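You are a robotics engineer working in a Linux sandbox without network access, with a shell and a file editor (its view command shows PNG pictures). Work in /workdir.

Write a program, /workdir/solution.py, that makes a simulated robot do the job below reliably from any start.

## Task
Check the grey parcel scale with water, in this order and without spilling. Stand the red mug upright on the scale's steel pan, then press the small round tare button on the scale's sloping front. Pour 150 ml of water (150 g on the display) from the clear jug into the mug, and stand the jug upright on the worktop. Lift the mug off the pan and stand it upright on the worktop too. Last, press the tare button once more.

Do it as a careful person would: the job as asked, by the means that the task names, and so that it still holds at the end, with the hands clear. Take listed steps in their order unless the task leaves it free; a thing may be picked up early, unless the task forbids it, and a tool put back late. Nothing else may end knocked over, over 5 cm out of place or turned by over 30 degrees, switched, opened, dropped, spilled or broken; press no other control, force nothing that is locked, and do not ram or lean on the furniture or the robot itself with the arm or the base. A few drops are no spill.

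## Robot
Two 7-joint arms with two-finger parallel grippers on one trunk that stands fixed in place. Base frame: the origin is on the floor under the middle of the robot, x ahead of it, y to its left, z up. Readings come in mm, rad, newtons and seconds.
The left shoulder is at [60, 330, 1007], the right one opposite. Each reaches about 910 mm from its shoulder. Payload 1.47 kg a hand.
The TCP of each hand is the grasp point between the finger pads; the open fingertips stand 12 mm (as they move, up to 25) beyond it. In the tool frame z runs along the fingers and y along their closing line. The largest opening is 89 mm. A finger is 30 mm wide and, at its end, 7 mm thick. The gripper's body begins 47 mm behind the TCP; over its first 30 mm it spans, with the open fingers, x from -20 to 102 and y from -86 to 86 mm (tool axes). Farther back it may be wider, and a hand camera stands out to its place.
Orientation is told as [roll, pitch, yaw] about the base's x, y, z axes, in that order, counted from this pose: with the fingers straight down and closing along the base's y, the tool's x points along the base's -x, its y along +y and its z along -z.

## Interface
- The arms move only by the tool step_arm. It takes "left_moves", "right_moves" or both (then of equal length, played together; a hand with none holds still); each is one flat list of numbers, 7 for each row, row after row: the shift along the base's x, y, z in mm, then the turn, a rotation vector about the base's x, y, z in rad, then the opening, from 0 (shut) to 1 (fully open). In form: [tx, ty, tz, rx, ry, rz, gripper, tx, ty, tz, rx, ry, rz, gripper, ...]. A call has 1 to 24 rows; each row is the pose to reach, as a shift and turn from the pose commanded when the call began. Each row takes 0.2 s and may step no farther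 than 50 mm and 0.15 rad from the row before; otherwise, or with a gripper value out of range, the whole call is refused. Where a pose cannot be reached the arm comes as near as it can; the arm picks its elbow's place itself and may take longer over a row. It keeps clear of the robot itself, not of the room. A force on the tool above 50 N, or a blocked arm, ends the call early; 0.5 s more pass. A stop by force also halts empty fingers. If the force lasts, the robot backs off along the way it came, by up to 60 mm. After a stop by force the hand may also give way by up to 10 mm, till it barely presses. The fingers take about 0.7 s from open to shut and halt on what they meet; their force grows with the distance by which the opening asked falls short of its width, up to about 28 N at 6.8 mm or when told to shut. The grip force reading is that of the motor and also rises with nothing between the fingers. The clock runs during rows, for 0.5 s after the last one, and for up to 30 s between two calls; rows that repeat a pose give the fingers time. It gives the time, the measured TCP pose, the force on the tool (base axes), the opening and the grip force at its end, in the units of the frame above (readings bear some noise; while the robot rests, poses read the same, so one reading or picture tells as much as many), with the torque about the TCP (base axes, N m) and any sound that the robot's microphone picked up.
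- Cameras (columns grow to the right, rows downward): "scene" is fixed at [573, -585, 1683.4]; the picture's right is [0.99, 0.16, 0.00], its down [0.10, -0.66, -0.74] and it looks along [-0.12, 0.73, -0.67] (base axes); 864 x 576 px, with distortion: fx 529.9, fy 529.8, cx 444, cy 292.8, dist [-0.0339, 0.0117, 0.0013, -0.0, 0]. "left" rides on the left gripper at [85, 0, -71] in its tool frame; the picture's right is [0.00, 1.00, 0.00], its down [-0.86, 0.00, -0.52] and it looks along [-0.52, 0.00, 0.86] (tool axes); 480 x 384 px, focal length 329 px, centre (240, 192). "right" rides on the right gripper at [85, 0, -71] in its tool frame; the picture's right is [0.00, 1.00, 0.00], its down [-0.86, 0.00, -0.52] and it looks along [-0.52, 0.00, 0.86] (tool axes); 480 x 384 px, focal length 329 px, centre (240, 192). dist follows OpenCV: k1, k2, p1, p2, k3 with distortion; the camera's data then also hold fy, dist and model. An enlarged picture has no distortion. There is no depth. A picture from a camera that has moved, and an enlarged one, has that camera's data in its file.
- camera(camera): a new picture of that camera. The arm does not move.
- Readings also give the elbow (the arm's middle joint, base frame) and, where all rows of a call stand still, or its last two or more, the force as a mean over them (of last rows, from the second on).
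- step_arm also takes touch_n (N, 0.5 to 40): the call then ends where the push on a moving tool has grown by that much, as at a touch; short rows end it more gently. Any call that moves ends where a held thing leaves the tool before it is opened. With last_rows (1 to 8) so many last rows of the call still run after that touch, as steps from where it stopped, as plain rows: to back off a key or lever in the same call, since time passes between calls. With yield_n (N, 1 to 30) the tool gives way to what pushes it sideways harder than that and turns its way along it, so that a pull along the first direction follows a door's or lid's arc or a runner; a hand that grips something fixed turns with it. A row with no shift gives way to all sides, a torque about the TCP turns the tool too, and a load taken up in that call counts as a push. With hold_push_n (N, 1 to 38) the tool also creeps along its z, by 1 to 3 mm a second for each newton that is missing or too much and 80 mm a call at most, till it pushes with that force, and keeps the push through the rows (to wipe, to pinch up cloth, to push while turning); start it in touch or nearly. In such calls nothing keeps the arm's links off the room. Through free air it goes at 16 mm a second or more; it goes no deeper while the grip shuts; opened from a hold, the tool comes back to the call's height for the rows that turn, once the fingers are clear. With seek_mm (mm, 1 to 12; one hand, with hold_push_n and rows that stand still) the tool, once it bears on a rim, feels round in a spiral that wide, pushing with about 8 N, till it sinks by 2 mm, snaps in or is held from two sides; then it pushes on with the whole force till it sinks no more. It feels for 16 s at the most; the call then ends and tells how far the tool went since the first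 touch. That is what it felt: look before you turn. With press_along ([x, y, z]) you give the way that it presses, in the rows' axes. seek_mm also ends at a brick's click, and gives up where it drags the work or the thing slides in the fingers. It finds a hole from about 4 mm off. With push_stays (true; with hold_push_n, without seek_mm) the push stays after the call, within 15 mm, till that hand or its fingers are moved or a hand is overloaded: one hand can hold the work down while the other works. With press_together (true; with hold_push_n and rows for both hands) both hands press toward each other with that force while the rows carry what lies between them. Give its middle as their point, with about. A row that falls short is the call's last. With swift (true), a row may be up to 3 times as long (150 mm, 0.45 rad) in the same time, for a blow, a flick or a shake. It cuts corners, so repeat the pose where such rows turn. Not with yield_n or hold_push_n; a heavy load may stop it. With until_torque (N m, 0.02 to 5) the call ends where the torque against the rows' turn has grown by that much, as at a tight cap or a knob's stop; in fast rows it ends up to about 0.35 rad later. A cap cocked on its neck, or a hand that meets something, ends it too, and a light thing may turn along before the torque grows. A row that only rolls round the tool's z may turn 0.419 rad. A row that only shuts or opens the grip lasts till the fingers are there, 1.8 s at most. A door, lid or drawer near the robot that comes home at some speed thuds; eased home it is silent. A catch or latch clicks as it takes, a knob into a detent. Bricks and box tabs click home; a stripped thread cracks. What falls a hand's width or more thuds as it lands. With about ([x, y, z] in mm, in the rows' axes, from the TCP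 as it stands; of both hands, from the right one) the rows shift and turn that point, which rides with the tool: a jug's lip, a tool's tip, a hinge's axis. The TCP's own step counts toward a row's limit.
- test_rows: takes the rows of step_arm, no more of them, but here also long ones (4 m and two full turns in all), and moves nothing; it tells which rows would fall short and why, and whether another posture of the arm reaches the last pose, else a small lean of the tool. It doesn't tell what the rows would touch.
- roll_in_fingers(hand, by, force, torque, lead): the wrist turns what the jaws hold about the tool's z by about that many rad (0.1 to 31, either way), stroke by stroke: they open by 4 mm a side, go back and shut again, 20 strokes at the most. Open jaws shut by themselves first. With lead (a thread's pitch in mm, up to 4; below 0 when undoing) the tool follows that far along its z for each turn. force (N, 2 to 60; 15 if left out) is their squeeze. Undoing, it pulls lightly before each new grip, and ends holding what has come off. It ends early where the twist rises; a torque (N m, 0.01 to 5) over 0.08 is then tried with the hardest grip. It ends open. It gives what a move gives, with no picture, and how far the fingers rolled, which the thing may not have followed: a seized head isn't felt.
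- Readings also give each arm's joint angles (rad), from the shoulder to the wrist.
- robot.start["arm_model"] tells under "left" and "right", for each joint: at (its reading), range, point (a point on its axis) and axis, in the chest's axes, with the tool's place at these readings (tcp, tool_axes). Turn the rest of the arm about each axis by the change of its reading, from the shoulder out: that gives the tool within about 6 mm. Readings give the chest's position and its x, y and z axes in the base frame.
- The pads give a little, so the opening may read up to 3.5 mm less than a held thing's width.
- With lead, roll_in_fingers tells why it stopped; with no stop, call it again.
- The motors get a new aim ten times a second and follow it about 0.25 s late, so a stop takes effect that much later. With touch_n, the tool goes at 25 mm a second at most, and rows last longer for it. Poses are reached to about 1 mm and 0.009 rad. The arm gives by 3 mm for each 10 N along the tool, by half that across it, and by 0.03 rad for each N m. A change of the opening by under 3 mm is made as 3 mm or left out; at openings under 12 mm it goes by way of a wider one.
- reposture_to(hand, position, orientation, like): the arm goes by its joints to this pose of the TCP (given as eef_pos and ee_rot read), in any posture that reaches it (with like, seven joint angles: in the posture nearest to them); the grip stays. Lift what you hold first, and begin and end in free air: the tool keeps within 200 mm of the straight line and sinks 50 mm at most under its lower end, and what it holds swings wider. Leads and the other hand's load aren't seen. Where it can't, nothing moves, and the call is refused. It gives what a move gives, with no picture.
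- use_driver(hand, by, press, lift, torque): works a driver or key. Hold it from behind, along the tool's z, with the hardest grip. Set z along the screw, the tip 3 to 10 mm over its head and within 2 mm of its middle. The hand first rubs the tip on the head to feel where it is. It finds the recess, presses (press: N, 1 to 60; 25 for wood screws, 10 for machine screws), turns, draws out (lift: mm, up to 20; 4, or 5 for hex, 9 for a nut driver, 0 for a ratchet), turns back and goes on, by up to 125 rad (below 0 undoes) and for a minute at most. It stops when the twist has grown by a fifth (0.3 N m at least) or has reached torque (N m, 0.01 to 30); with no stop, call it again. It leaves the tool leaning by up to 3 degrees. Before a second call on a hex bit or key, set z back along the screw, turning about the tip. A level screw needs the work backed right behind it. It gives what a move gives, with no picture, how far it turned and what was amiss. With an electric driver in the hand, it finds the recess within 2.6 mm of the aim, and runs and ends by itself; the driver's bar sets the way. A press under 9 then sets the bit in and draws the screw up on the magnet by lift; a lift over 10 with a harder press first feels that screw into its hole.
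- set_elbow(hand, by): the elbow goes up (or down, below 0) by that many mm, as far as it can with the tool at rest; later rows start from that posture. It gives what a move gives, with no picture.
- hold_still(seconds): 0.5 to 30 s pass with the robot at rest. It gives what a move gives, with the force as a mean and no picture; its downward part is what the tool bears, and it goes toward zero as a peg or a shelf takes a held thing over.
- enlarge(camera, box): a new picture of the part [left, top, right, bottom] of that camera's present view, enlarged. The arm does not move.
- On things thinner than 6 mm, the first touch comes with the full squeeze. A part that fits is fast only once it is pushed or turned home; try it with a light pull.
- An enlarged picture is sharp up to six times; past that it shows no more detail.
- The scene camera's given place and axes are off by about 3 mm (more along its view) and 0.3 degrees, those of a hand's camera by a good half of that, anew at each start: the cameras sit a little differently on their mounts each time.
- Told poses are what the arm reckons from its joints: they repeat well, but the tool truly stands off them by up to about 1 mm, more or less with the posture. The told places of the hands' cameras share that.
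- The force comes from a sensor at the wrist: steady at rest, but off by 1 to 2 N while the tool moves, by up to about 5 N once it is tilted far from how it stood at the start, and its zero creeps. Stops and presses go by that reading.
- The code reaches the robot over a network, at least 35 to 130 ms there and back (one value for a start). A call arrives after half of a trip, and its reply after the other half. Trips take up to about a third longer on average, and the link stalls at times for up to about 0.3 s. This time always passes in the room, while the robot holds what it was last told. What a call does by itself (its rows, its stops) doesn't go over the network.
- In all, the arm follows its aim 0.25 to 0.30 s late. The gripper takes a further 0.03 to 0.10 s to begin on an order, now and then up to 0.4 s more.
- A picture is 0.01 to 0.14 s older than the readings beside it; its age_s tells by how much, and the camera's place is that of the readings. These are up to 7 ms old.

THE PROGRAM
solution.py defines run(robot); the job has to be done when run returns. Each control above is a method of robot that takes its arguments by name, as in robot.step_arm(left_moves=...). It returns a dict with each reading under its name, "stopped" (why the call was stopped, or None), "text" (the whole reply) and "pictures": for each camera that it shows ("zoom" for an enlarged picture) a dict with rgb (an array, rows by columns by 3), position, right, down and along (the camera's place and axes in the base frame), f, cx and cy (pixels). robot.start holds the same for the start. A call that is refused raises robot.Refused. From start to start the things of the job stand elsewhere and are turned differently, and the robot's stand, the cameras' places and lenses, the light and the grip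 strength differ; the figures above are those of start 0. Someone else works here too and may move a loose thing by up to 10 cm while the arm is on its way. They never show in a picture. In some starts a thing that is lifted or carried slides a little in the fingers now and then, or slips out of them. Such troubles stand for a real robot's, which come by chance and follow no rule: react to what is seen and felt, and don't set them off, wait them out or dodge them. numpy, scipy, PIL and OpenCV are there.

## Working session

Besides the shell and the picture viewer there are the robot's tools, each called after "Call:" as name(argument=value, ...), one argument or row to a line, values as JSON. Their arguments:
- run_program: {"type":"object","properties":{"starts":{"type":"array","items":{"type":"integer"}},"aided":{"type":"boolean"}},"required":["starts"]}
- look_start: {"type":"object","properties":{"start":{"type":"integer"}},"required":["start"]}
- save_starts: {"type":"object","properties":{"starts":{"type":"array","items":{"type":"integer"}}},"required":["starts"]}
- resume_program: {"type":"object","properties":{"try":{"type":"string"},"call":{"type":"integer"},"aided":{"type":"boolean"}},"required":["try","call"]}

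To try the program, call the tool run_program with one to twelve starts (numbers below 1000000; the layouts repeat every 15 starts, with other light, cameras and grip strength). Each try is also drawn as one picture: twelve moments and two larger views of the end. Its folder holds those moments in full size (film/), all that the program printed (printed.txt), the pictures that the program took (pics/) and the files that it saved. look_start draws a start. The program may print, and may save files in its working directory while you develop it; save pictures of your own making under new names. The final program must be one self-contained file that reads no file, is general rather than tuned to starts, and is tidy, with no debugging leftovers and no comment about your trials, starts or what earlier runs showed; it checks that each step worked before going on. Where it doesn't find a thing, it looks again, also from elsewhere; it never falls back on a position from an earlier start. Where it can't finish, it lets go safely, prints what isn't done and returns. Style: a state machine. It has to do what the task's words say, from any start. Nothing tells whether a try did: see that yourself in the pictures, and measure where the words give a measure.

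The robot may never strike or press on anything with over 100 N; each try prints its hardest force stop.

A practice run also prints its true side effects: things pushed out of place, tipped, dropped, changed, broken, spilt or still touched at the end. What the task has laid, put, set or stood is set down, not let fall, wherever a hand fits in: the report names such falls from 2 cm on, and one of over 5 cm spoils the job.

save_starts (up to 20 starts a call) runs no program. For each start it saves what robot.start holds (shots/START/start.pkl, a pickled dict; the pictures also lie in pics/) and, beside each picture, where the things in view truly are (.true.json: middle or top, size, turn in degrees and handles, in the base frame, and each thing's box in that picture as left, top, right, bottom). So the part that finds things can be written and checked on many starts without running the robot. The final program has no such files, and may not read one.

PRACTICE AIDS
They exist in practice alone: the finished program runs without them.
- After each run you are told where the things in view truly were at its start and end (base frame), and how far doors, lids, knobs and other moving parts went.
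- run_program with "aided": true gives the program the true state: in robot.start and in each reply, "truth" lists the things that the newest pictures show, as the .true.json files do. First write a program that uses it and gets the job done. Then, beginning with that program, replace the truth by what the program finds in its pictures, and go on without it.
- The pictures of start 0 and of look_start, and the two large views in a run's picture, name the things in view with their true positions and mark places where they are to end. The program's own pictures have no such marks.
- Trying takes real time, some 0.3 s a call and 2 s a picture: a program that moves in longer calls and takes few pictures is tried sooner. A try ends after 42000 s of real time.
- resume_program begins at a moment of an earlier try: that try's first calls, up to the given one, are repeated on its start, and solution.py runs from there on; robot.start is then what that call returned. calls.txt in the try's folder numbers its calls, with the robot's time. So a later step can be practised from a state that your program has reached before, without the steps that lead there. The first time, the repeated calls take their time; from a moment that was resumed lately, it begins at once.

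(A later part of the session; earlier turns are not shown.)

View /workdir/w/a.png

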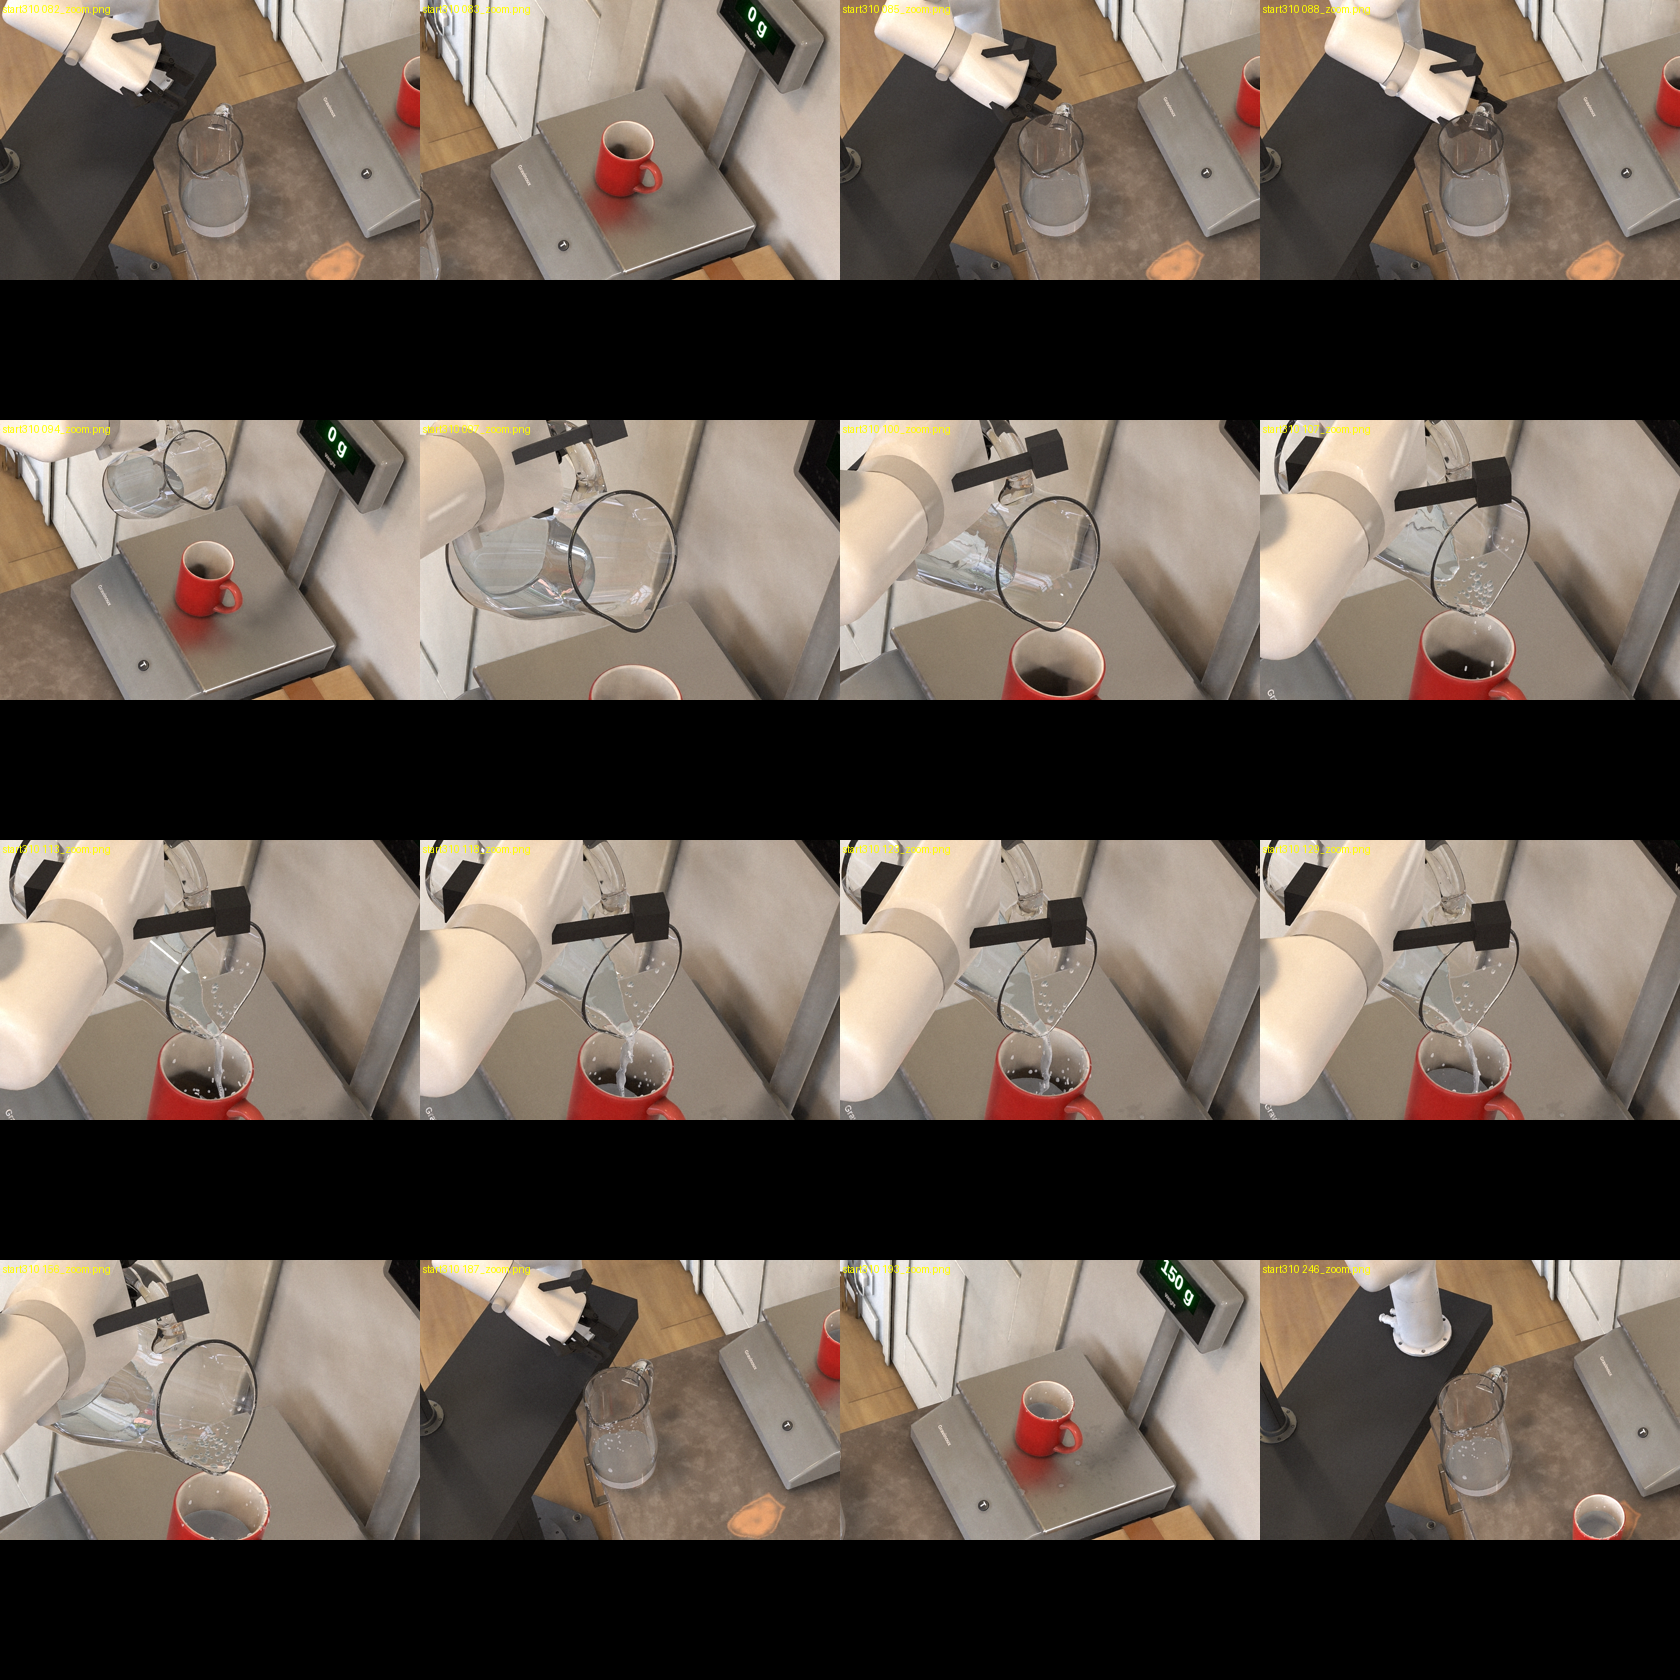

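Call:
run_program(
  starts=[313,314,300,301,305,306],
)

```text
start 313: the program ran to its end; ended at 257 s after 205 calls; force stops 0; side effects: none; picture: runs/032_start313/film.png
truly, at the start (base frame, mm): mug middle [585.0, -65.0, 957.0], turned 45.0 degrees; parcel scale pan top [677.0, 292.0, 1015.0], turned -45.0 degrees; parcel scale tare button middle [604.0, 134.0, 974.0], slid to -0.0 (shut 0.0, open 2.0); water jug middle [446.0, 39.0, 1015.0], turned 111.0 degrees; short worktop top [679.0, 85.0, 910.0], turned 45.0 degrees; parcel scale middle [663.0, 278.0, 1120.0], turned -45.0 degrees
truly, at the end (base frame, mm): mug middle [568.0, -127.0, 957.0], turned -64.0 degrees; parcel scale pan top [677.0, 292.0, 1015.0], turned -45.0 degrees; parcel scale tare button middle [604.0, 134.0, 974.0], slid to -0.0 (shut 0.0, open 2.0); water jug middle [443.0, 37.0, 1015.0], turned 109.0 degrees; short worktop top [679.0, 85.0, 910.0], turned 45.0 degrees
truly, parts that move: parcel scale tare button slides from 0 (shut) to 2 (open) mm: -0 at the start, -0 to 1.3 on the way, -0 at the end
The display shows 150 g.
The scale is checked.

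start 314: the program ran to its end; ended at 295 s after 216 calls; force stops 0; side effects: none; picture: runs/032_start314/film.png
truly, at the start (base frame, mm): mug middle [620.0, -80.0, 957.0], turned 67.0 degrees; parcel scale pan top [694.0, 275.0, 1015.0], turned -45.0 degrees; parcel scale tare button middle [620.0, 117.0, 974.0], slid to -0.0 (shut 0.0, open 2.0); water jug middle [484.0, 35.0, 1015.0], turned 140.0 degrees; short worktop top [679.0, 85.0, 910.0], turned 45.0 degrees; parcel scale middle [680.0, 261.0, 1120.0], turned -45.0 degrees
truly, at the end (base frame, mm): mug middle [621.0, -82.0, 957.0], turned 76.0 degrees; parcel scale pan top [694.0, 275.0, 1015.0], turned -45.0 degrees; parcel scale tare button middle [620.0, 117.0, 974.0], slid to -0.0 (shut 0.0, open 2.0); water jug middle [482.0, 35.0, 1015.0], turned 139.0 degrees; short worktop top [679.0, 85.0, 910.0], turned 45.0 degrees
truly, parts that move: parcel scale tare button slides from 0 (shut) to 2 (open) mm: -0 at the start, -0 to 1.5 on the way, -0 at the end
The display shows 150 g.
The scale is checked.

start 300: the program ran to its end; ended at 303 s after 214 calls; force stops 0; side effects: none; picture: runs/032_start300/film.png
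truly, at the start (base frame, mm): mug middle [538.0, 36.0, 957.0], turned -92.0 degrees; parcel scale pan top [626.0, 414.0, 1015.0], turned -45.0 degrees; parcel scale tare button middle [553.0, 255.0, 974.0], slid to -0.0 (shut 0.0, open 2.0); water jug middle [367.0, 162.0, 1015.0], turned 165.0 degrees; short worktop top [679.0, 155.0, 910.0], turned 45.0 degrees
truly, at the end (base frame, mm): mug middle [533.0, 70.0, 957.0], turned 119.0 degrees; parcel scale pan top [626.0, 414.0, 1015.0], turned -45.0 degrees; parcel scale tare button middle [553.0, 255.0, 974.0], slid to -0.0 (shut 0.0, open 2.0); water jug middle [366.0, 152.0, 1015.0], turned 164.0 degrees; short worktop top [679.0, 155.0, 910.0], turned 45.0 degrees
truly, parts that move: parcel scale tare button slides from 0 (shut) to 2 (open) mm: -0 at the start, -0 to 1.3 on the way, -0 at the end
The display shows 150 g.
The scale is checked.

start 301: the program ran to its end; ended at 373 s after 250 calls; force stops 0; side effects: none; picture: runs/032_start301/film.png
truly, at the start (base frame, mm): mug middle [619.0, 4.0, 957.0], turned 57.0 degrees; parcel scale pan top [699.0, 341.0, 1015.0], turned -45.0 degrees; parcel scale tare button middle [625.0, 183.0, 974.0], slid to -0.0 (shut 0.0, open 2.0); water jug middle [442.0, 13.0, 1015.0], turned 41.0 degrees
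truly, at the end (base frame, mm): mug middle [621.0, 3.0, 957.0], turned 52.0 degrees; parcel scale pan top [699.0, 341.0, 1015.0], turned -45.0 degrees; parcel scale tare button middle [625.0, 183.0, 974.0], slid to -0.0 (shut 0.0, open 2.0); water jug middle [450.0, 8.0, 1015.0], turned 41.0 degrees
truly, parts that move: parcel scale tare button slides from 0 (shut) to 2 (open) mm: -0 at the start, -0 to 1 on the way, -0 at the end
taking the jug: the mug has been moved
The display shows 150 g.
The scale is checked.

start 305: the program ran to its end; ended at 304 s after 219 calls; force stops 0; side effects: none; picture: runs/032_start305/film.png
truly, at the start (base frame, mm): mug middle [583.0, -47.0, 957.0], turned 14.0 degrees; parcel scale pan top [872.0, 158.0, 1015.0], turned -90.0 degrees; parcel scale tare button middle [708.0, 98.0, 974.0], slid to -0.0 (shut 0.0, open 2.0); water jug middle [560.0, 205.0, 1015.0], turned 113.0 degrees; short worktop top [740.0, -20.0, 910.0], turned 0.0 degrees
truly, at the end (base frame, mm): mug middle [581.0, -39.0, 957.0], turned 44.0 degrees; parcel scale pan top [872.0, 158.0, 1015.0], turned -90.0 degrees; parcel scale tare button middle [708.0, 98.0, 974.0], slid to -0.0 (shut 0.0, open 2.0); water jug middle [560.0, 206.0, 1015.0], turned 112.0 degrees; short worktop top [740.0, -20.0, 910.0], turned 0.0 degrees
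truly, parts that move: parcel scale tare button slides from 0 (shut) to 2 (open) mm: -0 at the start, -0 to 1.2 on the way, -0 at the end
The display shows 150 g.
The scale is checked.

start 306: the program ran to its end; ended at 414 s after 253 calls; force stops 0; side effects: spilled 150 ml or g; something was spilt; picture: runs/032_start306/film.png
truly, at the start (base frame, mm): mug middle [579.0, 23.0, 957.0], turned 152.0 degrees; parcel scale pan top [718.0, 322.0, 1015.0], turned -45.0 degrees; parcel scale tare button middle [644.0, 164.0, 974.0], slid to -0.0 (shut 0.0, open 2.0); water jug middle [402.0, 116.0, 1015.0], turned 5.0 degrees; short worktop top [714.0, 120.0, 910.0], turned 45.0 degrees
truly, at the end (base frame, mm): mug middle [611.0, 10.0, 957.0], turned -18.0 degrees; parcel scale pan top [718.0, 322.0, 1015.0], turned -45.0 degrees; parcel scale tare button middle [644.0, 164.0, 974.0], slid to -0.0 (shut 0.0, open 2.0); water jug middle [402.0, 113.0, 1015.0], turned 3.0 degrees; short worktop top [714.0, 120.0, 910.0], turned 45.0 degrees
truly, parts that move: parcel scale tare button slides from 0 (shut) to 2 (open) mm: -0 at the start, -0 to 1 on the way, -0 at the end
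The display shows 150 g.
standing the jug on the worktop: a move of the left arm was refused: row 1 steps farther than a row can; nothing moved
standing the mug in its place: the mug has slipped out of the fingers
taking the mug: the mug has been moved
The scale is checked.
```

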